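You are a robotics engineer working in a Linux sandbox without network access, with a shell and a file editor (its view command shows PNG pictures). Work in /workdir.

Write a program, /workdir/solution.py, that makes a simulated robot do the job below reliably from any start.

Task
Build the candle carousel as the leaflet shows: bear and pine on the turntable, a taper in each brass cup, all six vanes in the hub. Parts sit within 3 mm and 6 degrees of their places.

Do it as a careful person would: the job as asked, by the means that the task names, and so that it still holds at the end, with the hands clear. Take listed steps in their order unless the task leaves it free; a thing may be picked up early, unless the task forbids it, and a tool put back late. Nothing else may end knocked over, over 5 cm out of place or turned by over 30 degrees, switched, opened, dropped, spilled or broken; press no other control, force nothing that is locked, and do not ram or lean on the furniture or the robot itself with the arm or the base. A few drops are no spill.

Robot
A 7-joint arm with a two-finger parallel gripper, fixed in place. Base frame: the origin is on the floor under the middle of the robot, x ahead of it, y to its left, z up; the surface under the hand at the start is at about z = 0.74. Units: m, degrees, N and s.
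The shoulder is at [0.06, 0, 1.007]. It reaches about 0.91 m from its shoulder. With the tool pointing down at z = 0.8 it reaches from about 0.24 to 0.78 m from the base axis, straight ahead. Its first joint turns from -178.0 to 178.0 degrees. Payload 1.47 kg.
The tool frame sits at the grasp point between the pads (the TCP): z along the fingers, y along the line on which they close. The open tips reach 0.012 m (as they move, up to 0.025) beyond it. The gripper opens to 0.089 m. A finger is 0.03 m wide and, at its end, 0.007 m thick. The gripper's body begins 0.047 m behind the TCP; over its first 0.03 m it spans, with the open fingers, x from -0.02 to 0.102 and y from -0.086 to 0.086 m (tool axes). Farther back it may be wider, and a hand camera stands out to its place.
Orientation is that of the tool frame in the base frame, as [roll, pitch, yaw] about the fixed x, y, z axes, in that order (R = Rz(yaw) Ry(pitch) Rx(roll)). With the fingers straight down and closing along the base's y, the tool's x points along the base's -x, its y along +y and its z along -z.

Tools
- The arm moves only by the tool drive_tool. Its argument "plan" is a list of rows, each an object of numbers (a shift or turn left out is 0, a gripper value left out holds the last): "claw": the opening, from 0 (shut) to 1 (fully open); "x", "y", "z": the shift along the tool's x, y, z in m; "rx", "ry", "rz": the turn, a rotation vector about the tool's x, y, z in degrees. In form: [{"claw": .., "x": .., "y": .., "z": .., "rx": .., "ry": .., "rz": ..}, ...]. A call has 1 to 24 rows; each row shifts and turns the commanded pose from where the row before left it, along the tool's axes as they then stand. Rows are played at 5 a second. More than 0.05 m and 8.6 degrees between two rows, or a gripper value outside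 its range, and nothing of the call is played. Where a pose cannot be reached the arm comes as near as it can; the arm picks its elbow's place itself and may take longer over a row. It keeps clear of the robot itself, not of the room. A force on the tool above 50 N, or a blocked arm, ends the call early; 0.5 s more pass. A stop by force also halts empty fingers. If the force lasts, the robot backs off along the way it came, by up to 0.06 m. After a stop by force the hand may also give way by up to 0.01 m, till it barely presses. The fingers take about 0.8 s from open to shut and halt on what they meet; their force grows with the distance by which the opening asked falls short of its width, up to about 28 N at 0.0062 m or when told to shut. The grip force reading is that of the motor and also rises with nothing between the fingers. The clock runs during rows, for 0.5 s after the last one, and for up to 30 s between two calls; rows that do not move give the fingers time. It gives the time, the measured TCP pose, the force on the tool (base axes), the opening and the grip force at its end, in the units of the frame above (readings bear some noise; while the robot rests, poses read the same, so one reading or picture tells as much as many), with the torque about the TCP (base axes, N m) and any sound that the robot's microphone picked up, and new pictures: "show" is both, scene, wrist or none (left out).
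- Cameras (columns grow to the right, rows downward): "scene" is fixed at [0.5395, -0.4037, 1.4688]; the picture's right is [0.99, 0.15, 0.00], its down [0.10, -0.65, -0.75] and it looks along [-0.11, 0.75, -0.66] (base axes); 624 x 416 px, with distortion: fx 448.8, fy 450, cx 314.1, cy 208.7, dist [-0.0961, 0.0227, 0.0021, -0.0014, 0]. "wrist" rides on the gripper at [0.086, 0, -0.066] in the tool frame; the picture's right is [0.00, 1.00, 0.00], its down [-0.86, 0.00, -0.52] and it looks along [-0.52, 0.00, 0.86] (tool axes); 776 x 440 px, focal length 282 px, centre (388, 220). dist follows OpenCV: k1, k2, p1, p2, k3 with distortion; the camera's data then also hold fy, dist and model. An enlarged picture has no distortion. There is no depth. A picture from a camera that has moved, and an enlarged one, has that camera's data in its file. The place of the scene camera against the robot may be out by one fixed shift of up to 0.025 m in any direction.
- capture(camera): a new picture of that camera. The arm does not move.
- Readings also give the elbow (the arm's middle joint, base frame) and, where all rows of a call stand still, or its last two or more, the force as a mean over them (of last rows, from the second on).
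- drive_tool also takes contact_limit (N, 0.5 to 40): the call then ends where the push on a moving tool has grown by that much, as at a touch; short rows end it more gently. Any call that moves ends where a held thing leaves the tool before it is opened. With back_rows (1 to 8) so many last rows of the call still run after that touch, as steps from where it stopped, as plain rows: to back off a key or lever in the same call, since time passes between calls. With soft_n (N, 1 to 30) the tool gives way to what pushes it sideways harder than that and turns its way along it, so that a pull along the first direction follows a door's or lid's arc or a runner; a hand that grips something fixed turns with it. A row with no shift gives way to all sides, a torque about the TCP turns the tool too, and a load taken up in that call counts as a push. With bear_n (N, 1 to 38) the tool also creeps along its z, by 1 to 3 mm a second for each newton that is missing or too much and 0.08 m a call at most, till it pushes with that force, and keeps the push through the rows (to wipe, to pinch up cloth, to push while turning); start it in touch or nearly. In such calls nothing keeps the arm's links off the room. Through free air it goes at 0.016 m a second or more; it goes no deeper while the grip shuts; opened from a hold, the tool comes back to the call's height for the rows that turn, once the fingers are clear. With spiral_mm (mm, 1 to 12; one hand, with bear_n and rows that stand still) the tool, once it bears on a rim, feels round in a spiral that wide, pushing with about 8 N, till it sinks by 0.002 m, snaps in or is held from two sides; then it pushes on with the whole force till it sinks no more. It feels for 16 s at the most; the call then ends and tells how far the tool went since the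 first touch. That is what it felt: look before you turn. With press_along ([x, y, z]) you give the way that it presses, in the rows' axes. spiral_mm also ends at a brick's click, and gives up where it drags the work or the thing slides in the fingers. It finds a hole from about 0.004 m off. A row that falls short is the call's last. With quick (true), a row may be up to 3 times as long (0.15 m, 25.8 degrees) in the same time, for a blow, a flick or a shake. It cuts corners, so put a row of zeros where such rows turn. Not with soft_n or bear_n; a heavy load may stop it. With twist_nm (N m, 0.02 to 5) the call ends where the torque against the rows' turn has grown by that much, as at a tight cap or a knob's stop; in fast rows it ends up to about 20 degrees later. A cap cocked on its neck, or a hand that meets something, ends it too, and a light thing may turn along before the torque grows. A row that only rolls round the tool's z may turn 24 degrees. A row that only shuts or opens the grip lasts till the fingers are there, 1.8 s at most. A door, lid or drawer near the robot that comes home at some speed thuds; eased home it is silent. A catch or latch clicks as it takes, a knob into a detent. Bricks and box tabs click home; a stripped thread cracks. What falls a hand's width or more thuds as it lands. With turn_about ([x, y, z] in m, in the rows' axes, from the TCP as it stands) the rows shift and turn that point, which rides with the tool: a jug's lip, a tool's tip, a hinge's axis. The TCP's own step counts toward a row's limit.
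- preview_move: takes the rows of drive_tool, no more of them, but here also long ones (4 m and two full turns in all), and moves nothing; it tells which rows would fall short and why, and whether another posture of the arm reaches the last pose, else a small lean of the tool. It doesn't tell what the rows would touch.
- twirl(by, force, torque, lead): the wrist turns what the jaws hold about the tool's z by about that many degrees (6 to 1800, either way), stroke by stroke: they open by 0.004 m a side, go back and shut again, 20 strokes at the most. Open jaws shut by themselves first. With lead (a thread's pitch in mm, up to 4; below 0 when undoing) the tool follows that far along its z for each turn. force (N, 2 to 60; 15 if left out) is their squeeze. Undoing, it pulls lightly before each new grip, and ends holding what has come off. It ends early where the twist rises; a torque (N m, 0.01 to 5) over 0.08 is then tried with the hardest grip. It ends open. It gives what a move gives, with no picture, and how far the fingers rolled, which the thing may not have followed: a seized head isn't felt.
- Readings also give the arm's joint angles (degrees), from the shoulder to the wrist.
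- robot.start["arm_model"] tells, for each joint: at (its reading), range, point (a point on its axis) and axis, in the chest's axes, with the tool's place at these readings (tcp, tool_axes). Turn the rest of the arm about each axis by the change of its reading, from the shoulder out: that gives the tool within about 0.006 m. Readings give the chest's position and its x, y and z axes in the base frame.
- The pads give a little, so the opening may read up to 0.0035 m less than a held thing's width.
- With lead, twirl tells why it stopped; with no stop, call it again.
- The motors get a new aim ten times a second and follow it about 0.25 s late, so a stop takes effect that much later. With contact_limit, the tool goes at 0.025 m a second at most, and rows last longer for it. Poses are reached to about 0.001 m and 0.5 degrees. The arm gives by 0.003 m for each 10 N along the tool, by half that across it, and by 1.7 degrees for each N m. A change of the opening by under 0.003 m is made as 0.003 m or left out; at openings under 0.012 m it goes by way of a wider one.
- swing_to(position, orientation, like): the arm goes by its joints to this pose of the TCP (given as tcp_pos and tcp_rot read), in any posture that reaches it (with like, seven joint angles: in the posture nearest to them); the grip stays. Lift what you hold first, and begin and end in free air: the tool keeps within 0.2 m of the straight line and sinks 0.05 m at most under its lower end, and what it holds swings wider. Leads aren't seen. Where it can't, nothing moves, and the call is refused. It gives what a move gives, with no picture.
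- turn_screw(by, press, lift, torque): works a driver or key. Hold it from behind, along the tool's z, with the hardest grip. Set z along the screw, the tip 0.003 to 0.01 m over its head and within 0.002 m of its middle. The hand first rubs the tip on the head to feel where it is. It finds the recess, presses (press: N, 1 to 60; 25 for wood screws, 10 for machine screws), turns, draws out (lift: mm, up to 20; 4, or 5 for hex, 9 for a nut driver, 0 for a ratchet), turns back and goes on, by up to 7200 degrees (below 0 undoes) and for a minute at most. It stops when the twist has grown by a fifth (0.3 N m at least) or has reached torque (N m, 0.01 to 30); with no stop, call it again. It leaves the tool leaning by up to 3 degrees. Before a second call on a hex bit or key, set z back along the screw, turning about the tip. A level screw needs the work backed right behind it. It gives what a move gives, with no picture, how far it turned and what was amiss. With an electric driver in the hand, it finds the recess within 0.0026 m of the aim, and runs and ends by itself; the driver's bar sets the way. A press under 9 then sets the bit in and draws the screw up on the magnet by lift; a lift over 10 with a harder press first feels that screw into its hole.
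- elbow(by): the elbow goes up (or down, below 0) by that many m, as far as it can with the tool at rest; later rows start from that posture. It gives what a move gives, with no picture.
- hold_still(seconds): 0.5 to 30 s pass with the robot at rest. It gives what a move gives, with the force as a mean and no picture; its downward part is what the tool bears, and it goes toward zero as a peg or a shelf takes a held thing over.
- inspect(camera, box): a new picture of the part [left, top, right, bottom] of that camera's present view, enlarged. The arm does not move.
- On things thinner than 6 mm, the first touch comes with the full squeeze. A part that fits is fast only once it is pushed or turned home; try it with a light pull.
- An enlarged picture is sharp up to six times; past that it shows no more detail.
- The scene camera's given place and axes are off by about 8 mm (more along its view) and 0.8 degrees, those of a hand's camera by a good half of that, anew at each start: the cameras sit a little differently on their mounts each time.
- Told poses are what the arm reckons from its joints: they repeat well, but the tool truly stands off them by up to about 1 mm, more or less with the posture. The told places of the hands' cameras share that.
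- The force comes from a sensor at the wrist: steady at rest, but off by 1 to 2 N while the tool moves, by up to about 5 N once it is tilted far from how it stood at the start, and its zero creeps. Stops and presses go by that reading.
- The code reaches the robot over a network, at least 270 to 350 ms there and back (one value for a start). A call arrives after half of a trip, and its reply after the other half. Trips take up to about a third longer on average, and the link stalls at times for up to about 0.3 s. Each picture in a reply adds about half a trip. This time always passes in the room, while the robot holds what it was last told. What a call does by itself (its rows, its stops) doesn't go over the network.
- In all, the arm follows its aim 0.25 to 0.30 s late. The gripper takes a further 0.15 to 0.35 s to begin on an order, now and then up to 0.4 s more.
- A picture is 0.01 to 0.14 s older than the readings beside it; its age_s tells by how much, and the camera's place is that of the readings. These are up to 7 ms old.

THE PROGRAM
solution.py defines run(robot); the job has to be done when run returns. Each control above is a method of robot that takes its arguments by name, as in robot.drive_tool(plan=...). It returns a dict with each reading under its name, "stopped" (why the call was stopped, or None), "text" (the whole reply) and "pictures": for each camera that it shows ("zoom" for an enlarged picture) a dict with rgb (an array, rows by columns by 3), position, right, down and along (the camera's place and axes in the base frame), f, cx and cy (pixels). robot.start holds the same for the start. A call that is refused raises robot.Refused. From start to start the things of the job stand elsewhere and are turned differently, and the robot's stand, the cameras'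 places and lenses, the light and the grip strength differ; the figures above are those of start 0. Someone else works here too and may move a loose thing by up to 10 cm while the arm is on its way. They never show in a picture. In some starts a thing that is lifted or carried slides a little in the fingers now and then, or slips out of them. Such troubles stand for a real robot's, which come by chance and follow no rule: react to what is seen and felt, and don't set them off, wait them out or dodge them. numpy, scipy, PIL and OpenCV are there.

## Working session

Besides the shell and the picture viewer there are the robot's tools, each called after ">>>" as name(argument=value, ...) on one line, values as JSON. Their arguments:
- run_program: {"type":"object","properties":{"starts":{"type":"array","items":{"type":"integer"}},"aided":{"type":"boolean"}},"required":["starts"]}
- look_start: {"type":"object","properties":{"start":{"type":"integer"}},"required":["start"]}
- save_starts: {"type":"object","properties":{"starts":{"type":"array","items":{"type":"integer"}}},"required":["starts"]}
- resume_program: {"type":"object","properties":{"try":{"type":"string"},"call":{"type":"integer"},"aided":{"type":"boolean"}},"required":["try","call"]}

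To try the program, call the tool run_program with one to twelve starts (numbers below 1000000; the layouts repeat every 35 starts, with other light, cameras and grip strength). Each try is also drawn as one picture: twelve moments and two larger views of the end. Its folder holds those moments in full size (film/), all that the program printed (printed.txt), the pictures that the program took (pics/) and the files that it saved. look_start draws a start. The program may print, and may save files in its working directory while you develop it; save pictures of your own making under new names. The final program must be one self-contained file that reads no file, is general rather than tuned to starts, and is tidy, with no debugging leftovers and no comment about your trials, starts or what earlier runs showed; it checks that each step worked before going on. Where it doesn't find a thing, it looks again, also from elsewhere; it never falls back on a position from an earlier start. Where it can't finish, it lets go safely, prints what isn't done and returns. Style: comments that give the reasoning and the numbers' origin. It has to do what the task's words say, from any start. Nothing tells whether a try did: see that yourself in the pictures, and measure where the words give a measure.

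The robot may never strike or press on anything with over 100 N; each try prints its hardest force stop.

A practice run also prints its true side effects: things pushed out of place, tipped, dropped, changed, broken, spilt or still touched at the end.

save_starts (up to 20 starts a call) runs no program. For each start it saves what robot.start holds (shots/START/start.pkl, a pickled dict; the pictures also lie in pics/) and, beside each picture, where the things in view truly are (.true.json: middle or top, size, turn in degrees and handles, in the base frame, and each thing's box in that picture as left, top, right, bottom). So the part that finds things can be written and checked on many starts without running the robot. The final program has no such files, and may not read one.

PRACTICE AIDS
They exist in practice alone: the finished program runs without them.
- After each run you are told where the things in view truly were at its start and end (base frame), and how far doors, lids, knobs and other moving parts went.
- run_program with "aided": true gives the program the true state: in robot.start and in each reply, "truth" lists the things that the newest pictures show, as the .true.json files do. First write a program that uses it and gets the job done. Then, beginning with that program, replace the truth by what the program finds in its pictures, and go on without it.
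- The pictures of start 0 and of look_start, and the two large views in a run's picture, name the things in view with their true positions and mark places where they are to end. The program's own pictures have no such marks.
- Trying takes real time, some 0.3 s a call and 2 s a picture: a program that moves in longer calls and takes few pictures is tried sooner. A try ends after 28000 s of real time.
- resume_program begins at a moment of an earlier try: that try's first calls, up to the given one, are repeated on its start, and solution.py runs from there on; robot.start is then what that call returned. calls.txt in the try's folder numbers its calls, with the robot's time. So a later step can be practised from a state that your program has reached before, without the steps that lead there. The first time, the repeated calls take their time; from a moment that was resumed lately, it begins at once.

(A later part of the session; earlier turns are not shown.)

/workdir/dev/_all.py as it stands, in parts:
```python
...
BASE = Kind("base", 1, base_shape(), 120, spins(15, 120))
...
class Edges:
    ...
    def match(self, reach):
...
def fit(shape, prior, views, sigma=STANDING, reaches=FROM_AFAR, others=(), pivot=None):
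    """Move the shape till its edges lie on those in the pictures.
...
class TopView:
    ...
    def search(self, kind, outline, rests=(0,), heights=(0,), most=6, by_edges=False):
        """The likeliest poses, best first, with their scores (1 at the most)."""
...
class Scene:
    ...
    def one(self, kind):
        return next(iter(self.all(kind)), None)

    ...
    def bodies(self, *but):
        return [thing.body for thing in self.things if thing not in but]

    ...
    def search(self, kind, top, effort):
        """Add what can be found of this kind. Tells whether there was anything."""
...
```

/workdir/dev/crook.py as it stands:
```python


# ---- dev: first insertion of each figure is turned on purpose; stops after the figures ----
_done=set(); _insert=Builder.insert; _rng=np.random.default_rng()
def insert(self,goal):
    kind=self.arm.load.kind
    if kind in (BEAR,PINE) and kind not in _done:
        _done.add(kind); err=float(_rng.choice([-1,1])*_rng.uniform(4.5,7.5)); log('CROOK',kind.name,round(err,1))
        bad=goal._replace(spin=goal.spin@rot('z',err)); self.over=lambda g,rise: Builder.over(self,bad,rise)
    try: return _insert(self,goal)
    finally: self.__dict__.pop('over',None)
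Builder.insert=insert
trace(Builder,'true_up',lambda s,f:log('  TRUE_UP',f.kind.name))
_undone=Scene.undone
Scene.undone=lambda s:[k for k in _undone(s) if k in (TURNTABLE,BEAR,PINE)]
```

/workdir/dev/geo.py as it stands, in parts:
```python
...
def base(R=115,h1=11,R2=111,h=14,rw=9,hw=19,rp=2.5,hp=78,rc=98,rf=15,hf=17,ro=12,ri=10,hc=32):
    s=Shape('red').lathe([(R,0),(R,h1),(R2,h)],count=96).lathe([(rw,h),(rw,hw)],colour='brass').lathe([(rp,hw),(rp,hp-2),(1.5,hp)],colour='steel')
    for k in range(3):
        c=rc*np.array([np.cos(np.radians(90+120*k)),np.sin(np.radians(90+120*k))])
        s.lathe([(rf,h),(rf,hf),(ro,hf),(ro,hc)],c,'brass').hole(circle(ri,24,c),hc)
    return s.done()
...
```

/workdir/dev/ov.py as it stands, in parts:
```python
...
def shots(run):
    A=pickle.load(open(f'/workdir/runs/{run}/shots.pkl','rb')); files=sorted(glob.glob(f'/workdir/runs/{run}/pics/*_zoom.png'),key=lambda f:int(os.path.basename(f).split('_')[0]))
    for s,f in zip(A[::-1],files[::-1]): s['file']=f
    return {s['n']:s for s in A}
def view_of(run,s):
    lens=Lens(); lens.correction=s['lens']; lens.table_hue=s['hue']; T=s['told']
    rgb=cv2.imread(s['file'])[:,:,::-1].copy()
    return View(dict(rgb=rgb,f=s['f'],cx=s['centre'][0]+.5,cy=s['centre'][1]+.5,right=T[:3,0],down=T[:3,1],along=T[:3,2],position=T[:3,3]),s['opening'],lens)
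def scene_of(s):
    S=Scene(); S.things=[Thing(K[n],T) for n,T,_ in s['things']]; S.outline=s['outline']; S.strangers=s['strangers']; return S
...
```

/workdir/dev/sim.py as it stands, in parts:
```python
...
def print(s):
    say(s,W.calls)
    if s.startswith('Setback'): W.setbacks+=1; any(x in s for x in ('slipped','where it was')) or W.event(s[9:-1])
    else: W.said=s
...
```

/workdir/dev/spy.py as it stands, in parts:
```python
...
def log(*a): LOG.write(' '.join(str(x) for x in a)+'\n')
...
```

View /workdir/dev/v.jpg

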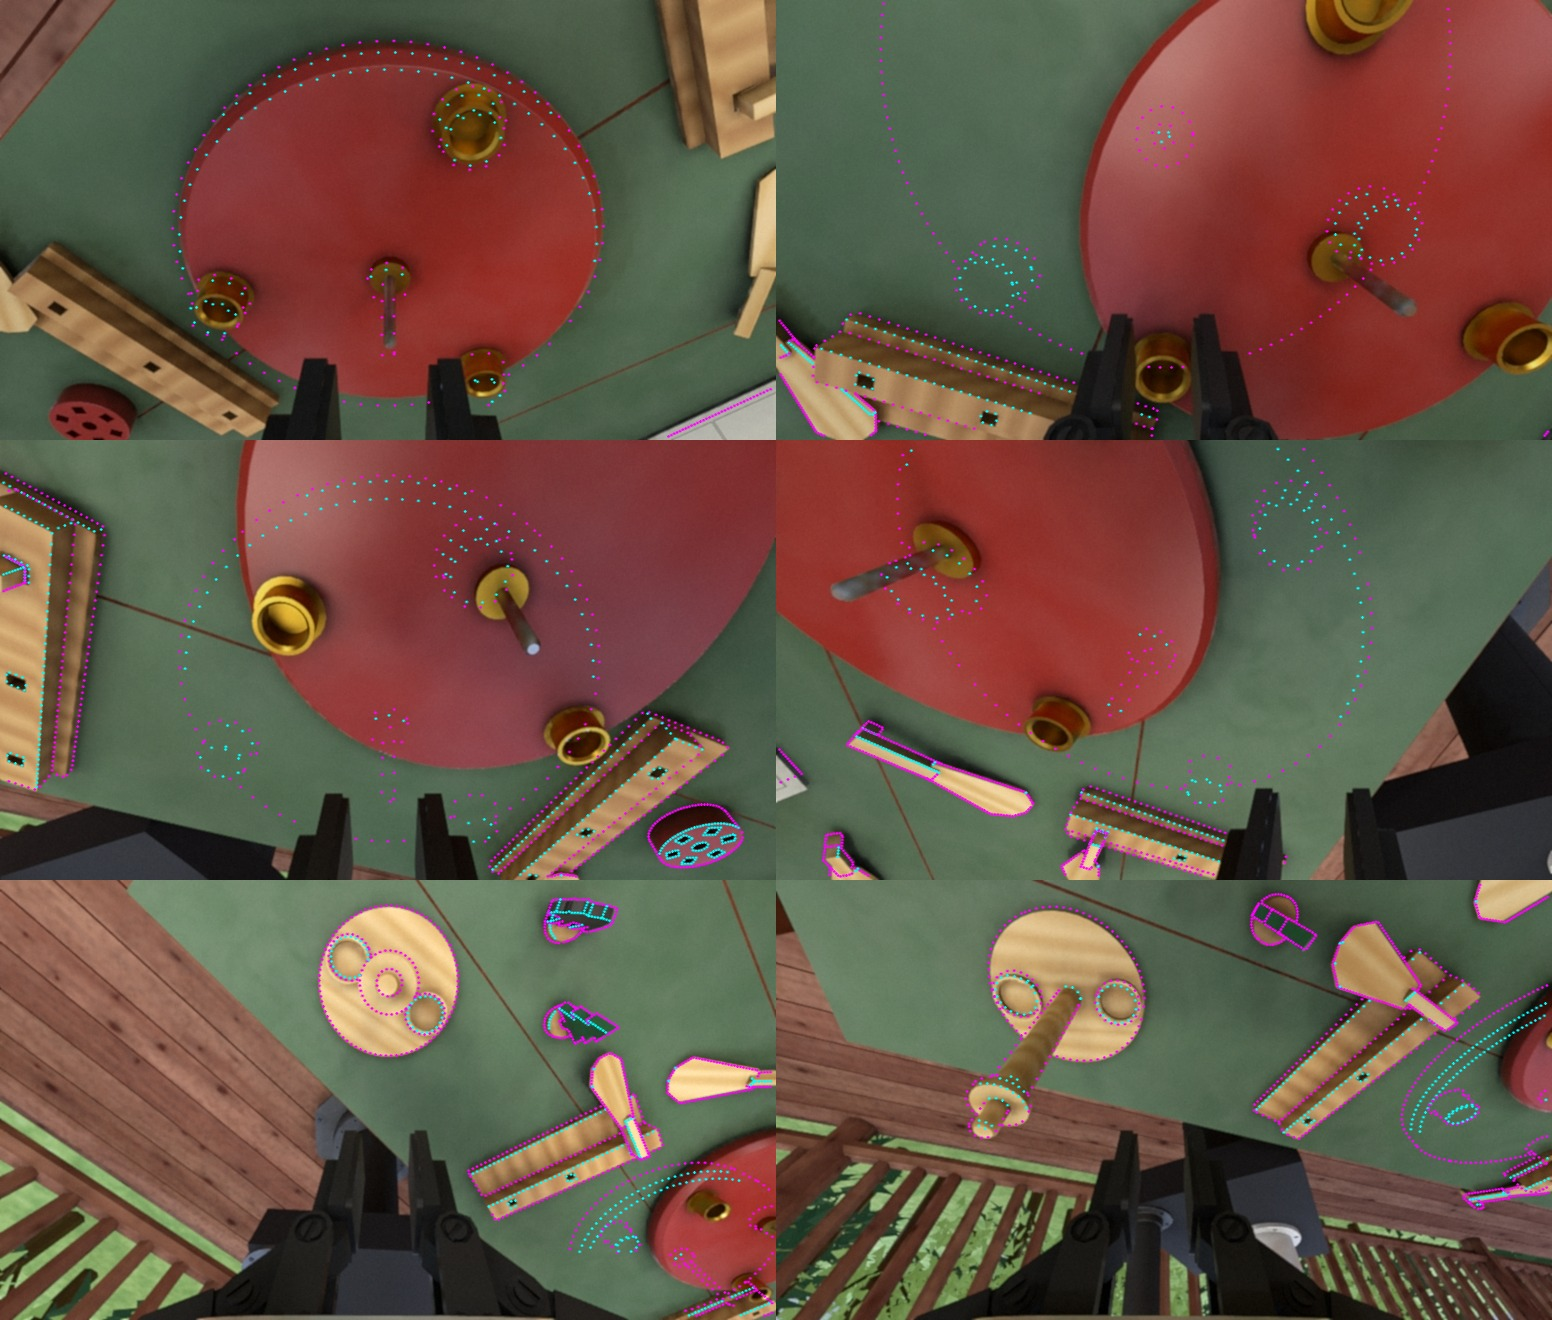

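```bash
cd /workdir && cat dev/spy.py | head -120; ls runs | grep -E "^02[0-7]" | sed 's/.*start//' | awk '{print $1%35}' | sort -n | uniq -c | awk '{printf "%s:%s ", $2,$1}'; echo; ls runs | grep -E "^(020|027)" | sed 's/.*start//' | awk '{print $1%35}' | sort -n | uniq | tr '\n' ' '
```

```text
# ---- development logging ----
import pickle, traceback, time, sys
np.set_printoptions(precision=1,suppress=True,linewidth=200)
LOG=open('log.txt','w',buffering=1); STATE=dict(n=0,clock=0,truth=[],shots=[],depth=0)
def log(*a): LOG.write(' '.join(str(x) for x in a)+'\n')
def eul(T): return Rotation.from_matrix(T[:3,:3]).as_euler('xyz',degrees=True)
def ps(T): return f"{(T[:3,3]*1e3).round(1).tolist()} {eul(T).round(1).tolist()}"
TN={'vane':'carousel vane','candle block':'block','vane holder':'holder'}
def versus(kind,T):
    c=apply(T,kind.shape.centre if kind is not TAPER else (0,0,.0425)); t=[t for t in STATE['truth'] if TN.get(kind.name,kind.name) in t['name']]
    if not t: return ''
    t=min(t,key=lambda t:np.linalg.norm(c-t['centre']))
    return f"TRUTH d{(c-t['centre'])*1e3} yaw {wrap(heading(T)-t['yaw'],kind.period or 1):.0f} tilt {lean(T):.0f}/{t['tilt']}"
class Spy:
    def __init__(s,robot): s.robot=robot; s.start=robot.start; s.Refused=robot.Refused
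    def __getattr__(s,name):
        def call(**kw):
            STATE['n']+=1; n=STATE['n']
            try: r=getattr(s.robot,name)(**kw)
            except s.Refused as e:
                log(f'      #{n} {name} REFUSED {e}'); raise
            if r.get('truth'): STATE['truth']=r['truth']
            if 'tcp_pos' in r:
                STATE['clock']=r['clock']
                log(f"      #{n} {name[:5]} t{r['clock']} n{len(kw.get('plan',[]))} {r['tcp_pos']} {r['tcp_rot']} w{r['width']} F{r['wrist_force']} q{[round(x) for x in r['joint angles']]} {r['text'][:r['text'].find('clock')][:200]!r}"+(f" SOUND {r['text'][r['text'].find('sound'):][:80]!r}" if 'sound' in r['text'] else ''))
            else: log(f"      #{n} {name} {kw.get('box')}")
            return r
        return call
def trace(cls,name,before=None,after=None):
    f=getattr(cls,name)
    def g(self,*a,**k):
        t0=time.process_time(); x=before(self,*a,**k) if before else None
        r=f(self,*a,**k)
        if after: after(self,r,x,time.process_time()-t0,*a,**k)
        return r
    setattr(cls,name,g)
def dump(): pickle.dump(STATE['shots'],open('shots.pkl','wb'))
def snapshot(self,v,x,dt,*a,**k):
    L=self.arm.load
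    STATE['shots'].append(dict(n=STATE['n'],tool=v.tool,opening=self.arm.opening,lens=self.lens.correction,hue=self.lens.table_hue,told=v.told,f=v.f,centre=v.centre,outline=self.scene.outline,strangers=self.scene.strangers,
        things=[(t.kind.name,t.pose,t.parent is not None) for t in self.scene.things],load=L and (L.kind.name,L.local,self.expected_hold),truth=STATE['truth'],joints=self.arm.joints))
trace(Lookout,'picture',after=snapshot)
def refitted(self,F,T0,dt,thing,views):
    log(f"    refit {thing.kind.name} s{F.support:.2f} seen{F.seen:.1f}/{len(views)} moved {(F.pose-T0)[:3,3]*1e3} {gap(F.pose,T0)[1]:.1f}deg",
        f"misfit {thing.misfit(thing.parent.pose@thing.seat)[0]*1e3:.1f}mm {thing.misfit(thing.parent.pose@thing.seat)[1]:.1f}deg" if thing.parent else '',versus(thing.kind,F.pose),f'{dt:.1f}s')
trace(Scene,'refit',lambda s,t,v:t.pose,refitted)
trace(Scene,'reconsider',after=lambda s,F,x,dt,t,f,top:log(f"  reconsider {t.kind.name} {f.support:.2f}->{F.support:.2f} {versus(t.kind,F.pose)} {dt:.0f}s"))
trace(Scene,'search',lambda s,*a:len(s.things),lambda s,r,n,dt,kind,top,e:log(f"    search {kind.name} effort{e} +{len(s.things)-n} {dt:.0f}s",[ps(t.pose) for t in s.things[n:]]))
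def held(self,r,x,dt,view):
    L=self.arm.load; F=fit(L.kind.shape,L.pose,[type('V',(View,),{'__init__':lambda s:s.__dict__.update(view.__dict__,own=view.own[:1])})()],reaches=(),others=self.scene.bodies())
    D=L.local@inv(x); log(f"    hold {L.kind.name} s{F.support:.2f} seen{F.seen:.2f} vs expected {ps(D)} {'SLID' if x is not self.expected_hold else ''} {versus(L.kind,L.pose)}")
trace(Lookout,'check_hold',lambda s,v:s.expected_hold,held)
def planned(self,P,x,dt,part,*a,**k):
    log(f"    plan {part.kind.name} cost {P.cost:.1f} {dt:.1f}s",*(() if P.grasp is None else (f"grasp {ps(P.grasp.tool)} w{P.grasp.width*1e3:.1f}",'seat' if P.goal.home else 'TABLE',ps(P.goal.pose))))
trace(Planner,'plan',after=planned)
trace(Lookout,'calibrate',after=lambda s,r,x,dt,v:log('  calibrated',ps(s.lens.correction),s.scene.one(BASE) and versus(BASE,s.scene.one(BASE).pose)))
trace(Lookout,'calibrate_near',after=lambda s,r,x,dt:log('  calibrated near',ps(s.lens.correction)))
trace(Lookout,'survey',lambda s:log('SURVEY t',STATE['clock']),lambda s,r,x,dt:(dump(),log(f'  surveyed {dt:.0f}s missing',[k.name for k in s.scene.missing()],'strangers',len(s.scene.strangers)//10)))
trace(Lookout,'audit',lambda s:log('  AUDIT'))
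trace(Lookout,'find_carousel',lambda s,c:log('  find_carousel'))
trace(Lookout,'study',lambda s,t:log('  study',t.kind.name,ps(t.pose)))
trace(Builder,'advance',lambda s,k:log('STEP',k.name,'t',STATE['clock'],'call',STATE['n']),lambda s,r,x,dt,k:(dump(),log('  built' if r else '  NOT built',f'{dt:.0f}s cpu')))
for _n in ('take','approach','insert','put_down'): trace(Builder,_n,lambda s,*a,_n=_n:log('  '+_n))
def went(self,r,x,dt,goal,step=0,**k):
    if step==1.5*MM: log(f"  lowered: touched {r} short {(self.pose-goal)[:3,3]*1e3}")
trace(Arm,'move',after=went)
trace(Arm,'settle',after=lambda s,r,x,dt,g:log(f"    settled {(s.pose-g)[:3,3]*1e3} {gap(s.pose,g)[1]:.1f}deg"))
_print=print
def print(*a): log('PRINT',*a,'t',STATE['clock'],'call',STATE['n']); str(a[0]).startswith('Setback') or _print(*a)
_run=run
def run(robot):
    try: _run(Spy(robot))
    except Exception: log(traceback.format_exc()); _print('CRASH',traceback.format_exc()[-300:])
    dump()
0:3 1:3 2:2 3:3 4:3 5:4 6:2 7:2 8:1 9:3 10:2 11:2 12:2 13:2 14:2 15:2 16:2 17:2 18:1 19:1 20:1 21:1 22:3 23:2 24:1 25:2 26:1 27:1 28:3 29:2 30:2 31:1 32:2 33:2 34:2 
0 3 4 5 6 7 9 10 11 12 13 14 17 22 23 25 28 29 30 32 33 
```

```bash
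cd /workdir && cat > dev/cal3.py <<'EOF'
from ov import *
import re
for run in sorted(os.listdir('/workdir/runs')):
    if not re.match('02[0367]',run) or not os.path.exists(f'/workdir/runs/{run}/shots.pkl'): continue
    L=open(f'/workdir/runs/{run}/log.txt').read().split('\n')
    i=[k for k,l in enumerate(L) if 'calibrated near' in l]
    if not i: continue
    ns=[int(re.search('#(\d+)',l).group(1)) for l in L[:i[0]] if ' inspect' in l][-3:]
    A=shots(run); nxt=min(k for k in A if k>ns[-1])
    V=[view_of(run,A[n]) for n in ns]; S=scene_of(A[ns[0]]); base=S.one(BASE); others=S.bodies(base)
    f=fit(BASE.shape,base.pose,V,others=others)
    pre=[fit(BASE.shape,f.pose,[v],reaches=(),others=others).support for v in V]
    for v in V: v.lens.correction=A[nxt]['lens']
    T=scene_of(A[nxt]).one(BASE).pose
    post=[fit(BASE.shape,T,[v],reaches=(),others=others).support for v in V]
    print(run,' '.join('%.2f'%x for x in pre),'|',' '.join('%.2f'%x for x in post),flush=True)
EOF
dev/py cal3.py
```

```text
020_start143 0.52 0.70 0.73 | 0.70 0.71 0.75
020_start144 0.68 0.69 0.63 | 0.69 0.68 0.65
020_start145 0.65 0.64 0.70 | 0.70 0.67 0.59
020_start146 0.75 0.68 0.65 | 0.76 0.72 0.70
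020_start147 0.59 0.67 0.52 | 0.63 0.69 0.64
020_start149 0.31 0.66 0.38 | 0.64 0.66 0.58
020_start152 0.69 0.77 0.61 | 0.71 0.79 0.64
020_start163 0.66 0.67 0.70 | 0.67 0.67 0.68
020_start165 0.68 0.58 0.61 | 0.74 0.70 0.66
020_start170 0.59 0.74 0.61 | 0.65 0.75 0.68
020_start172 0.60 0.47 0.56 | 0.70 0.56 0.62
020_start173 0.60 0.65 0.60 | 0.73 0.67 0.67
023_start213 0.61 0.76 0.66 | 0.76 0.78 0.63
023_start215 0.67 0.56 0.79 | 0.75 0.59 0.80
023_start217 0.34 0.73 0.48 | 0.69 0.57 0.61
023_start219 0.40 0.60 0.64 | 0.64 0.72 0.70
023_start222 0.69 0.71 0.64 | 0.70 0.74 0.65
023_start225 0.48 0.60 0.70 | 0.64 0.60 0.69
023_start226 0.74 0.70 0.71 | 0.73 0.70 0.73
023_start233 0.65 0.67 0.62 | 0.71 0.68 0.71
023_start235 0.58 0.57 0.33 | 0.70 0.76 0.62
023_start240 0.72 0.73 0.64 | 0.70 0.72 0.72
023_start242 0.76 0.59 0.67 | 0.77 0.61 0.68
023_start243 0.67 0.58 0.59 | 0.75 0.66 0.63
026_start244 0.68 0.75 0.66 | 0.69 0.75 0.68
026_start245 0.71 0.55 0.53 | 0.76 0.67 0.58
026_start246 0.70 0.57 0.32 | 0.72 0.64 0.69
026_start247 0.65 0.72 0.66 | 0.69 0.71 0.66
026_start248 0.59 0.70 0.59 | 0.71 0.76 0.71
026_start249 0.69 0.69 0.64 | 0.76 0.74 0.63
026_start250 0.02 0.03 0.03 | 0.02 0.03 0.03
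026_start251 0.59 0.75 0.61 | 0.69 0.77 0.72
027_start267 0.65 0.57 0.68 | 0.68 0.71 0.69
027_start273 0.67 0.74 0.65 | 0.67 0.73 0.68
027_start274 0.51 0.71 0.73 | 0.66 0.74 0.74
027_start280 0.64 0.68 0.60 | 0.65 0.70 0.60
027_start284 0.63 0.62 0.60 | 0.71 0.63 0.60
027_start285 0.04 0.06 0.05 | 0.05 0.05 0.04
027_start289 0.69 0.70 0.71 | 0.73 0.71 0.77
027_start290 0.70 0.71 0.56 | 0.72 0.72 0.59
027_start291 0.04 0.05 0.04 | 0.04 0.05 0.03
027_start293 0.67 0.68 0.60 | 0.66 0.70 0.58
027_start294 0.69 0.66 0.63 | 0.67 0.68 0.64
027_start297 0.57 0.65 0.58 | 0.55 0.68 0.62/workdir/dev/cal3.py:8: SyntaxWarning: invalid escape sequence '\d'
  ns=[int(re.search('#(\d+)',l).group(1)) for l in L[:i[0]] if ' inspect' in l][-3:]
```

```bash
cd /workdir && cat src/70_planning.py; grep -n "best_fit\|right_way_round" src/*.py dev/sim.py dev/chaos.py dev/crook.py dev/reg.py dev/mk2.py
```

```text
# ---------------------------------------------------------------------------
# Grasps, and room for the hand
# ---------------------------------------------------------------------------

GAP = 4 * MM        # between an open pad and the part: the looks are good to about 1 mm
STANDOFF = 45 * MM  # how far the hand stands back from a grasp, along its fingers
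DETOUR = 8          # the cost of putting a part down and taking it anew; a roomy plan costs 1 or 2
# Added to the hand's boxes when planning; the fingers are measured closely, the body roughly.
PADDING = MM * np.array([0, 0.5, 1.5, 2, 2, 2, 5, 6, 6, 6, 10])[:, None, None] * [[-1], [1]]

# tool is the tool's pose in the part's frame, and hold the same once the pads have shut; a grasp
# that is not firm only serves to move a part to where it can be taken better.
Grasp = collections.namedtuple("Grasp", "tool hold width cost firm")
DOWNWARD = rot("x", 180)
FLANKS = {BEAR: (-2, 0, 33), PINE: (0, 0, 34)}  # the middle of each figure's flat sides (mm)


def padded_boxes(opening):
    boxes = hand_boxes(opening)
    return np.where(boxes == 0, 0, boxes + PADDING)


def pinches(centre, frames, width, pitches, depths, sides=(0,), cost=0.0, firm=True):
    """Grasps that close along each frame's y on a point of the part (mm).

    The fingers come along the frame's z, pitched about y. depths tell how far their tips go
    past the point, the best first, and sides how far it lies off the middle of the pads.
    """
    for frame, pitch, depth, side in itertools.product(frames, pitches, depths, sides):
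        tool = (shift(*np.array(centre) * MM) @ frame @ rot("y", pitch)
                @ shift(side * MM, 0, depth * MM - fingertip(width * MM)))
        yield Grasp(tool, tool, width * MM, cost + 0.08 * (depths[0] - depth) + 0.04 * abs(side), firm)


def both_ways(frame=DOWNWARD):
    return [frame, frame @ rot("z", 180)]


def fan(*angles):
    return sorted({sign * angle for angle in angles for sign in (1, -1)}, key=abs)


def vane_grasps():
    rolls = fan(0, 8, 16, 24, 32, 44, 56, 66, 80, 90, 100, 120, 135, 150, 165) + [180]
    # With the peg towards the camera, it and its socket are seen as it goes in.
    for frame, cost in zip(both_ways(), (2.5, 0.0)):
        for roll, x in itertools.product(rolls, (20, 24, 14)):
            # The pads turn the shank flat from 10 degrees off; beyond, it jams on its corners.
            width = np.abs(rot("x", roll)[1, 1:3]) @ (7.8, 12)
            askew = np.sqrt(abs(wrap(roll, 90)) / 4) + 1.5 * (abs(roll) > 45) + abs(20 - x) / 30
            for grasp in pinches((x, 0, 6), [rot("x", roll) @ frame], width, fan(0, 8, 16, 28, 42),
                                 (3.5, 2, 0.5), cost=cost + askew, firm=abs(roll) < 10):
                yield grasp._replace(hold=rolled(-roll * grasp.firm) @ grasp.tool)
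    yield from pinches((0, 0, -7.5), both_ways(rot("z", 90)), 8, fan(0, 20, 40, 60), (5, 2),
                       (0, 7, -7), cost=3, firm=False)


def squared(tool, opening):
    """The hold on a vane's shank once the pads have shut. The opening tells whether they have turned
    it flat on its sides (7.8 mm) or on its top and bottom (11.7 mm)."""
    roll = wrap(np.degrees(np.arctan2(tool[2, 1], tool[1, 1])), 180)
    if opening < 8.5 * MM:
        return rolled(-roll) @ tool
    return rolled(np.copysign(90, roll) - roll) @ tool if opening < 12.2 * MM and abs(roll) > 50 else tool


def upright_grasps(kind):
    around, sides = [spin @ DOWNWARD for spin in spins(20, 360)], (0, 7, -7)
    if kind is TURNTABLE:
        yield from pinches((0, 0, 143), around, 10, fan(0, 15, 30, 45), (6.5, 3), sides)
        yield from pinches((0, 0, 95), around, 18, fan(50, 65, 80), (10,), cost=1)
    elif kind in (BEAR, PINE):
        yield from pinches(FLANKS[kind], both_ways(), 8, fan(0, 15, 30, 40, 50, 60), (10, 5), sides)
        # Far out the fingers have to lean outward, whichever way the figure faces.
        yield from (grasp._replace(cost=grasp.cost + 6) for grasp in fallen_grasps(kind))
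    elif kind is TAPER:
        yield from pinches((0, 0, 60), around, 18, fan(0, 15, 30, 45, 60), (10, 5))
    else:
        yield from pinches((0, 0, 10), around, 56.4, fan(0, 15, 30, 45, 55, 65), (7, 3), sides)


def fallen_grasps(kind):
    """Grasps about whose closing line a fallen part can be turned up again; a figure is taken by
    its widest points, or by its flanks if it stands on edge. So near the table, tilted pads can only
    use a corner."""
    around = [spin @ DOWNWARD for spin in spins(15, 360)]
    edgewise = both_ways(rot("z", 90) @ DOWNWARD)
    centre, frames, width = {TURNTABLE: ((0, 0, 80), around, 18), TAPER: ((0, 0, 60), around, 18),
                             BEAR: ((3.7, 0, 29), edgewise, 45.6), PINE: ((0, 0, 18.5), edgewise, 38),
                             HUB: ((0, 0, 9), around, 56.4)}[kind]
    pitches = fan(*range(30, 181 if kind in (HUB, BEAR) else 106, 15))
    yield from pinches(centre, frames, width, pitches, (6, 2), (0, 10, -10), firm=kind is TAPER)
    if kind is TAPER:
        # It rolls till it meets something, which may leave only one of its ends free.
        for height in (12, 36, 70):
            yield from pinches((0, 0, height), around, 18, fan(70, 90, 110), (6, 2), (0, 10, -10), 1, False)
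    if kind in (BEAR, PINE):
        yield from pinches(FLANKS[kind], both_ways(), 8, pitches, (8, 3), (0, 10, -10), firm=False)
        # Lying crosswise far out, it can only be fetched nearer, by the rim of its foot.
        rim = [frame for roll in fan(90) for frame in both_ways(rot("x", roll))]
        yield from pinches((0, 0, 5), rim, 10, fan(0, 15, 30, 45), (-6, -8), (0, 8, -8), 4, firm=False)


def opened(grasp):
    return grasp.width + 2 * GAP


def hover_over(tool):
    """Where the hand waits for a last look: back along its fingers, and above the part."""
    return shift(z=0.02) @ tool @ shift(z=-STANDOFF)


def raised(rise, outward):
    """A shift up a part's way: straight for the 30 mm near its seat, and from there 25 mm outward,
    which keeps the hand off the turntable's shaft and collar."""
    return shift(*(rise * UP + outward * np.clip((rise - 0.03) / 2, 0, 0.025)))


@functools.lru_cache(None)
def grasps_of(kind, fallen=False):
    """The grasps in which the hand meets the part with its pads alone."""
    def blindness(grasp):
        """From 0 to 1 as the camera sees less than a fifth of the part's lowest 12 mm."""
        foot = some(kind.shape.cloud[kind.shape.cloud[:, 2] < kind.nose[2] + 12 * MM], 80)
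        bodies = [(kind.shape, np.eye(4)), (hand_shape(round(grasp.width / MM)), grasp.tool)]
        return max(0, 1 - 5 * (~hidden(foot, (grasp.tool @ MOUNT)[:3, 3], bodies)).mean())

    def fits(grasp):
        points = apply(inv(grasp.tool), kind.shape.cloud)
        points = points[points[:, 2] < 0.03]
        return (box_clearance(hand_boxes(grasp.width + 2.4 * MM), points).min() > 0.6 * MM
                and box_clearance(padded_boxes(opened(grasp))[2:], points).min() > 2 * MM)
    grasps = vane_grasps() if kind is VANE else fallen_grasps(kind) if fallen else upright_grasps(kind)
    return [grasp._replace(cost=grasp.cost + (4 * blindness(grasp) if grasp.firm else 0))
            for grasp in grasps if fits(grasp)]


def tightness(room):
    """The cost of having so little room; under 1 mm is too little."""
    return 6 * max(0, 1 - room / (6 * MM)) ** 2 if room >= MM else np.inf


def over_table(grasps, T):
    """For a part at T: the grasps that leave the hand room above the table, and what that costs."""
    lows = [apply(T @ grasp.tool, box_corners(padded_boxes(opened(grasp))))[..., 2].min() for grasp in grasps]
    return [(grasp, tightness(low - TABLE)) for grasp, low in zip(grasps, lows) if low - TABLE >= MM]


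def landings(kind, grasp):
    """The best ways to set a part so held on a level surface: (cost, side, pose over the origin).

    Its usual side is best. To keep the hand off the surface, the part may be let go leaning
    so far that it still falls onto that side, or from up to 12 mm."""
    hand, ways = apply(grasp.tool, box_corners(padded_boxes(opened(grasp))).reshape(-1, 3)), []
    for (side, rest), angle in itertools.product(enumerate(kind.rests), range(0, kind.slack + 1, 9)):
        T = pose(turn(unit(np.cross((rest @ grasp.tool)[:3, 2], -UP)) * np.radians(angle))) @ rest
        lowest, upward = (apply(T, kind.shape.corners)[:, 2].min(), (T @ grasp.tool)[2, 2])
        drop = max(0, lowest - apply(T, hand)[:, 2].min() + 3 * MM)
        if drop < 12 * MM:
            cost = 2 * DETOUR * kind.flips[side] + angle / 15 + drop / (3 * MM) + 2 * (1 + upward)
            ways.append((cost, side, shift(*-apply(T, kind.shape.centre)[:2], drop - lowest) @ T))
    return sorted(ways, key=lambda way: way[0])[:2]


class Space:
    """The room that the table and the things on it leave; never told as more than 40 mm.
    `swept` is the same less all that the hub's vanes may spin through."""

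    def __init__(self, scene, *but, disc=()):
        clouds = [thing.cloud for thing in scene.things if thing not in but]
        self.cloud = np.vstack([*clouds, *disc, scene.strangers, [(0, 0, 0)]])
        self.tree = cKDTree(self.cloud)
        self.swept = Space(scene, *but, disc=scene.disc()) if not disc and scene.disc() else self

    def for_hand(self, tool, opening):
        boxes, room = padded_boxes(opening), 0.04
        points = (self.cloud - tool[:3, 3]) @ tool[:3, :3]
        points = points[(points[:, 2] < 0.07) & (np.abs(points[:, 1]) < 0.13)
                        & (np.abs(points[:, 0] - 0.03) < 0.13)]
        # A thinned cloud narrows the search down to the points that can be the nearest.
        for stride, slack in ((16, 0.012), (1, 0)):
            if len(points):
                distance = box_clearance(boxes, points[::stride])
                room = min(room, distance.min())
                points = points[np.repeat(distance < room + slack + 0.02, stride)[:len(points)]]
        return min(room, apply(tool, box_corners(boxes))[..., 2].min() - TABLE)

    def for_points(self, points, radius=0.0):
        distance = self.tree.query(points, distance_upper_bound=radius + 0.04)[0].min()
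        return min(distance - radius, points[:, 2].min() - radius - TABLE, 0.04)

    def for_grasp(self, tool, grasp, rise, outward):
        """The least room as the open hand comes or goes along its fingers, and as the shut one
        comes from above or goes up."""
        moves = [(tool @ shift(z=-back), opened(grasp)) for back in (0, 0.012, 0.027, STANDOFF)]
        moves += [(hover_over(tool), opened(grasp))]
        moves += [(raised(up, outward) @ tool, grasp.width) for up in np.arange(0, rise + 0.01, 0.018)]
        room = 1.0
        for T, opening in moves:
            room = min(room, self.for_hand(T, opening))
            if room < MM:
                break
        return room

    def roofs(self, tool, grasp):
        """Whether anything may come to bar the straight way up from a grasp."""
        return any(self.swept.for_hand(shift(z=up) @ hover_over(tool), grasp.width) < 5 * MM
                   for up in (0, 0.06, 0.12))


# ---------------------------------------------------------------------------
# Choosing grasps, view points and ways
# ---------------------------------------------------------------------------

def posture_cost(joints, room):
    """Low for postures well within the joints' ranges, with elbow and forearm upright."""
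    cost = 3 * np.clip(1 - room / 20, 0, 1) ** 2 + 0.3 * (joints[:, 2] ** 2 + joints[:, 4] ** 2)
    return np.where(room < 3, np.inf, cost)


def cheapest(costs, extra, patience):
    """The index for which costs + extra(index) is least, or None, and that sum. extra is never
    below 0 and takes long to work out, so the search ends once little is left to gain."""
    choice, least = None, np.inf
    for count, index in enumerate(np.argsort(costs)[:patience]):
        if costs[index] + count / 200 >= least:
            break
        total = costs[index] + extra(index)
        if total < least:
            choice, least = index, total
    return choice, least


def lift_height(part):
    """Enough to draw a part out of whatever holds it, and to clear the low things around."""
    return 0.04 + part.kind.entry * (not part.standing)


# Where a part is to go: its pose, how far above that the way down has to be free, what the
# choice costs and, unless it is the bare table: the (parent, seat), the part's spin in the seat,
# and the direction away from the shaft.
Goal = collections.namedtuple("Goal", "pose rise cost home spin outward", defaults=(None, None, 0))
Plan = collections.namedtuple("Plan", "cost grasp goal")
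NO_PLAN = Plan(np.inf, None, None)
# How far (m) the farthest point of hand or load moves for a radian of each joint.
SWEEP = np.array([0.75, 0.75, 0.5, 0.55, 0.3, 0.35, 0.15])


class Planner:
    def __init__(self, arm, scene):
        self.arm, self.chain, self.scene = arm, arm.chain, scene
        self.shunned = []  # tool poses at which something went wrong
        self.jams = []     # (place, direction) of pushes that were blocked

    @contextlib.contextmanager
    def attempt(self, tool):
        """If what is done at this tool pose meets a setback, later plans prefer other poses."""
        try:
            yield
        except Setback:
            self.shunned.append(tool)
            raise

    def bearing(self, point):
        """Azimuth and distance of a point from the shoulder."""
        x, y = point[:2] - self.chain.shoulder[:2]
        return np.degrees(np.arctan2(y, x)), np.hypot(x, y)

    def postures(self, tools):
        """Joints and costs for tool poses; fingers that point up or into the table are out."""
        joints, costs = np.zeros((len(tools), 7)), np.full(len(tools), np.inf)
        worth = (tools[:, 2, 2] < -0.1) & (tools[:, 2, 3] > TABLE - 0.02)
        if worth.any():
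            joints[worth], room = self.chain.inverse(tools[worth])
            costs[worth] = posture_cost(joints[worth], room) + 0.5 * (1 + tools[worth, 2, 2])
        for T in self.shunned:
            # Within 30 mm and 25 degrees; a turn's matrix has the trace 1 + 2 cos(angle).
            costs += 3 * ((np.linalg.norm(tools[:, :3, 3] - T[:3, 3], axis=1) < 0.03)
                          & ((tools[:, :3, :3] * T[:3, :3]).sum((1, 2)) > 2.81))
        return joints, costs

    def station_cost(self, space, tool, joints, grasp, rise, outward=0):
        """The cost of tight room around a grasp, and of the reach to the ends of its ways."""
        room = space.for_grasp(tool, grasp, rise, outward)
        if room < MM or space.for_points(self.chain.link_spheres(joints[None])[0], 0.06) < 0.01:
            return np.inf
        ends = [hover_over(tool)] + [raised(min(rise, up), outward) @ tool for up in (0.07, 0.11, 0.15)]
        costs = posture_cost(*self.chain.inverse(ends, joints))
        # Higher than 70 mm, the arm can go by its joints if it must.
< truncated lines 292-381 >
...pots(self, part, side):
        """(frame, cost) on the bare table. Best are those that leave a part on this side turned so
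        that the arm can take it on from there: to its seat, or else to a better side."""
        kind, rest = part.kind, part.kind.rests[side]
        rest = shift(*-apply(rest, kind.shape.centre)[:2]) @ rest
        grasps = [grasp._replace(cost=grasp.cost + cost)
                  for grasp, cost in over_table(grasps_of(kind, side > 0), shift(z=TABLE) @ rest)]
        if side:
            onward = min(grasps, key=lambda grasp: grasp.cost + (landings(kind, grasp) or [(99,)])[0][0])
        else:
            seats = self.seat_goals(kind)
            onward = self.transfer(part, [(grasp, seats) for grasp in grasps if grasp.firm], held=True).grasp
        spots = [(shift(*place, TABLE) @ spin, cost) for place, cost in self.free_spots(part)
                 for spin in spins(30, 360)]
        onward, space = onward or grasps[0], Space(self.scene, part)
        tools = np.reshape([frame @ rest @ onward.tool for frame, _ in spots], (-1, 4, 4))
        later = [min(cost + self.station_cost(space, tool, joints, onward, 0.05), 10)
                 for tool, joints, cost in zip(tools, *self.postures(tools))]
        # To put it back as it lies would gain nothing.
        return [(frame, cost + min(more - min(later), 8) + 8 * alike(kind, frame @ rest, part.pose, 0.03, 20))
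                for (frame, cost), more in zip(spots, later)]

    def table_goals(self, part, grasp, spots):
        ways = landings(part.kind, grasp)
        if part is self.arm.load:
            # As a last resort it is put down as it hangs, with the fingers just clear of the table.
            hand = apply(self.arm.pose, box_corners(padded_boxes(opened(grasp))))
            lowest = min(hand[..., 2].min() - 3 * MM, part.corners[:, 2].min())
            ways.append((40, 0, shift(*-part.centre[:2], -lowest) @ part.pose))
        return [Goal(frame @ T, 0.05, cost + spot_cost)
                for cost, side, T in ways for frame, spot_cost in spots(side)]

    def strokes(self, part):
        """Shifts along the table that bring a part into the open and run it into nothing, the best
        first. Open is 30 mm from other things, away from the carousel and the table's edges."""
        space, points = Space(self.scene, part), some(part.cloud, 200)

        def crowding(offset):
            centre = part.centre + offset
            return (np.clip(1 - space.tree.query(points + offset)[0] / 0.03, 0, 1).mean()
                    + 5 * max(0, 0.19 - np.linalg.norm((centre - self.scene.one(BASE).centre)[:2]))
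                    + 5 * max(0, beyond(self.scene.outline, centre) + 0.06)
                    + 5 * max(0, abs(self.bearing(centre)[1] - 0.5) - 0.2))

        def depth(offset):
            return max(0, *(-shape.clearance(apply(inv(T), points + offset)).min()
                            for shape, T in self.scene.bodies(part)))

        def cost(offset):
            # A round part that lies would roll away from a push across its axis.
            rolling = abs(np.cross(part.pose[:3, 2], unit(offset))[2]) * (part.kind in (TAPER, HUB))
            jammed = sum(np.linalg.norm(place - part.centre) < 0.02 and direction @ unit(offset) > 0.8
                         for place, direction in self.jams)
            return crowding(offset) + np.linalg.norm(offset) + rolling + jammed

        offsets = [offset for length in (0.03, 0.055, 0.08) for offset in level(circle(length, 72), 0)]
        present, leeway = crowding(0), depth(0) + 1.5 * MM
        for offset in sorted(offsets, key=cost):
            if crowding(offset) < present and all(depth(share * offset) < leeway
                                                  for share in (1, 0.75, 0.5, 0.3, 0.15)):
                yield offset

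    def push_start(self, part, stroke):
        """A tool pose with the shut fingertips just behind a part, in line with its centre of mass and
        with room all along the stroke; None if there is none."""
        space, points, boxes = Space(self.scene, part), some(part.cloud, 300), hand_boxes(0)
        middle, ahead = apply(part.pose, part.kind.shape.mass_centre)[:2], unit(stroke)
        leans = [spin @ rot("y", tilt) @ inv(spin) for spin in spins(45, 360) for tilt in (20, 40)]
        tools, awkward = [], []
        for leaning, spin, height in itertools.product([np.eye(4), *leans], spins(45, 360), (4, 9, 15)):
            T = leaning @ rot("z", np.degrees(np.arctan2(ahead[1], ahead[0]))) @ spin @ DOWNWARD
            tips = apply(T, box_corners(boxes[:1]).reshape(-1, 3))
            lowest = tips[tips[:, 2] < tips[:, 2].min() + 2 * MM].mean(0)
            tools.append(shift(*np.r_[middle, points[:, 2].min() + height * MM] - lowest) @ T)
            # Low down and with a flat side of the tips, the push is least likely to tip or turn it.
            awkward.append(lean(leaning) / 20 + height / 10 + abs(wrap(heading(spin), 90)) / 45)

        @functools.lru_cache(None)
        def backed(index):
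            """The pose drawn back till it is 5 mm clear of the part, if it meets the part at all."""
            poses = [shift(*-back * ahead) @ tools[index] for back in np.arange(0.12, 0, -3 * MM)]
            rooms = np.array([box_clearance(boxes[:3], apply(inv(T), points)).min() for T in poses])
            near = np.argmax(rooms < 5 * MM)
            return poses[near - 1] if near and rooms[near:near + 5].min() < -MM else None

        def extra(index):
            if backed(index) is None:
                return np.inf
            way = [shift(*share * stroke + up * UP) @ backed(index) for share, up
                   in ((0, 0), (0.25, 0), (0.5, 0), (0.75, 0), (1, 0), (0, 0.025), (0, 0.05), (1, 0.05))]
            room = min(space.for_hand(T, 0) for T in way)
            if room < MM:
                return np.inf
            postures, reach = self.reach(way, way[0])
            if space.for_points(self.chain.link_spheres(postures).reshape(-1, 3), 0.06) < 0.01:
                return np.inf
            return tightness(room) / 2 + posture_cost(postures, reach).max()

        index, _ = cheapest(self.postures(np.array(tools))[1] + awkward, extra, len(tools))
        return None if index is None else backed(index)

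    def view_point(self, points, things, distance, earlier, turned=False):
        """A tool pose from which the camera sees the points (of these things) from
        a new side or, with turned, with the hand turned anew."""
        centre, tools, sights = (points.min(0) + points.max(0)) / 2, [], []
        rays = unit(np.array([(0, 0, 1), (0, -0.4, 1), (0.45, -0.2, 1), (-0.45, -0.2, 1)]))
        for yaw, tilt, ray, back in itertools.product(range(-150, 151, 30), (-10, 10, 30, 50), rays,
                                                      (distance, distance + 0.08)):
            T = pointing_down(self.bearing(centre)[0] + yaw, tilt)
            sights.append((T @ MOUNT)[:3, :3] @ ray)
            tools.append(shift(*(centre - back * sights[-1] - (T @ MOUNT)[:3, 3])) @ T)
        tools, sights = np.array(tools), np.array(sights)
        joints, costs = self.postures(tools)
        costs += 0.3 * np.abs(joints - self.arm.joints).max(1) + 2.5 * (1 + sights[:, 2])
        costs[1::2] += 1
        for view in earlier:
            apart = np.arccos(np.clip(sights @ unit(centre - view.camera[:3, 3]), -1, 1))
            costs += 3 * np.clip(1 - apart / np.radians(40), 0, 1)
            costs += 4 * turned * np.clip(tools[:, :3, 0] @ view.tool[:3, 0], 0, 1)
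        space, bodies, load = Space(self.scene).swept, self.scene.bodies(*things), self.arm.load
        probes, hand = some(points, 30), hand_shape(round(self.arm.opening / MM))

        def extra(index):
            tool = tools[index]
            if self.room_at(space, joints[index:index + 1])[0] < 0.035:
                return np.inf
            own = [(hand, tool)] + ([(load.kind.shape, tool @ load.local)] if load else [])
            return 4 * hidden(probes, (tool @ MOUNT)[:3, 3], bodies + own).mean()

        index, _ = cheapest(costs, extra, 300)
        if index is None:
            raise Setback("there is no place to look from")
        return tools[index]

    def room_at(self, space, joints):
        """The room for hand, forearm and load in each posture."""
        rooms, load = [], self.arm.load
        for tool, links in zip(self.chain.forward(joints)[0], self.chain.link_spheres(joints)):
            rooms.append(min(space.for_hand(tool, self.arm.opening), space.for_points(links, 0.06)))
            if load:
                points = apply(tool @ load.local, some(load.kind.shape.cloud, 300))
                rooms[-1] = min(rooms[-1], space.for_points(points))
        return np.array(rooms)

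    def above(self, joints, height, aside=(0, 0)):
        """A posture with the tool shifted aside and raised to that height, if it is lower: nearly so
        where the reach allows that, else by leaning the whole arm back at the shoulder."""
        tool = shift(*aside) @ self.chain.forward(joints[None])[0][0]
        if height < tool[2, 3] + 0.01:
            return []
        outward = unit((tool[:3, 3] - self.chain.shoulder) * (1, 1, 0))
        found, room = self.chain.inverse([shift(*(out * outward + (height - tool[2, 3]) * UP)) @ tool
                                          for out in (0, -0.03, 0.03, -0.06, 0.06)], joints)
        leaning = np.tile(joints, (60, 1))
        leaning[:, 1] = np.linspace(joints[1], self.chain.limits[1, 0], 60)
        leaning = leaning[self.chain.forward(leaning)[0][:, 2, 3] > height]
        return [*found[room > 1], *leaning][:1]

    def safe_height(self, start, end):
        """The tool's height for passing over all that someone might have pushed into its way."""
        track, load = self.chain.forward(np.linspace(start, end, 12))[0], self.arm.load
        own = box_corners(hand_boxes(self.arm.opening)).reshape(-1, 3)
        own = np.r_[own, apply(load.local, load.kind.shape.corners)] if load else own
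        # Within 0.2 m of the track: 0.1 for the push and 0.1 for the hand.
        near = cKDTree(track[:, :2, 3])
        tops = [thing.corners[:, 2].max() for thing in self.scene.things
                if thing.kind is not LEAFLET and near.query(thing.corners[:, :2])[0].min() < 0.2]
        return max(tops, default=TABLE) - (track[:, 2, :3] @ own.T).min() + 0.025

    def squeeze(self, way, space):
        """From 0 where a way keeps the room wanted, 30 mm and less near its ends, to 1 where it
        keeps only half of that."""
        steps = np.vstack([way[0]] + [np.linspace(a, b, 2 + int((np.abs(b - a) * SWEEP).max() / 0.02))[1:]
                                      for a, b in zip(way, way[1:])])
        track, rooms = self.chain.forward(steps)[0][:, :3, 3], self.room_at(space, steps)
        away, ends = np.linalg.norm(track[:, None] - track[[0, -1]], axis=2), rooms[[0, -1]]
        wanted = np.minimum((ends - 0.3 * np.abs(ends) + 0.1 * away).min(1), 0.03)
        return max(0, ((wanted - rooms) / (np.maximum(wanted / 2, 0) + MM)).max())

    def roomiest(self, ways, space):
        """The first of these ways that has its room, else the least squeezed, else None. If that
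        can be, it also keeps clear of wherever the hub's vanes may spin."""
        best, least = None, np.inf
        for way in ways:
            squeeze = self.squeeze(way, space)
            if squeeze < 1 and space.swept is not space:
                squeeze = (squeeze + min(self.squeeze(way, space.swept), 1)) / 2
            if squeeze < min(least, 1):
                best, least = way, squeeze
            if least < 0.05:
                break
        return best

    def ways_up(self, joints, height):
        """Ways from a posture to that height: straight up, or first aside from under the carousel."""
        tool, edges = self.chain.forward(joints[None])[0][0], self.scene.outline
        # A part that slips bounces by about half of its fall, so it rises to 0.15 m within the table.
        too_near = np.clip(edges @ (*tool[:2, 3], 1) + 0.15, 0, 0.12) if self.arm.load else np.zeros(4)
        if too_near.any():
            yield [joints, *self.above(joints, height, -too_near @ edges[:, :2])]
        yield [joints, *self.above(joints, height)]
        for base in self.scene.all(BASE):
            away = unit((tool[:3, 3] - base.centre) * (1, 1, 0))
            aside = [shift(*apply(rot("z", angle), length * away)) @ tool
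                     for length in (0.05, 0.1, 0.15) for angle in fan(0, 55)]
            steps, room = self.chain.inverse(aside, joints)
            yield from ([joints, step, *self.above(step, height)] for step in steps[room > 1])

    def route(self, joints):
        """Postures to swing through: the lowest way up, over and down that is safe. Low, since a part
        that slips falls least."""
        space = Space(self.scene)

        def over(height):
            up, down = (self.roomiest(self.ways_up(end, height), space) or [end]
                        for end in (self.arm.joints, joints))
            return up + down[::-1]

        safe = self.safe_height(self.arm.joints, joints)
        way = self.roomiest((over(safe + more) for more in (0, 0.05, 0.1, 0.16, 0.24, -0.06, -0.12)), space)
        if way is None:
            raise Setback("there is no free way for the arm")
        return [q for a, b in zip(way, way[1:]) for q in self.chain.swings(a, b)]

    def reach(self, tools, station=None):
        """Postures for tool poses and their room; near a station, in the posture planned for it."""
        return self.chain.inverse(tools, None if station is None else self.chain.inverse(station)[0])

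    def travel(self, goal, station=None):
        (joints,), (room,) = self.reach(goal, station)
        if room < 0:
            raise Setback("the place is out of reach")
        for q in self.route(joints)[:-1]:
            self.arm.swing(self.chain.forward(q[None])[0][0], q)
        self.arm.swing(goal, joints)
src/60_scene.py:119:def best_fit(kind, T, views, others, sigma=STANDING, enough=1.0):
src/60_scene.py:126:    return right_way_round(kind, best, views, others)
src/60_scene.py:148:def right_way_round(kind, found, views, others):
src/60_scene.py:288:            found = max(found, best_fit(kind, prior, views, others, sigma, SURE + 0.1),
src/60_scene.py:324:        found = max((best_fit(BASE, T, top.views, []) for T in guesses), key=merit, default=None)
src/60_scene.py:400:                fits.append(best_fit(kind, T, top.views, self.bodies(), sigma))
src/80_lookout.py:98:            found = best_fit(BASE, base.pose, near, [])
src/80_lookout.py:151:        thing.turn_least(right_way_round(thing.kind, found, views, scene.bodies(thing)).pose)
dev/sim.py:125:def best_heading(kind,found,views,others,sigma): return found if found.support>SURE else max(found,best_fit(kind,found.pose,views,others,sigma),key=merit)
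```

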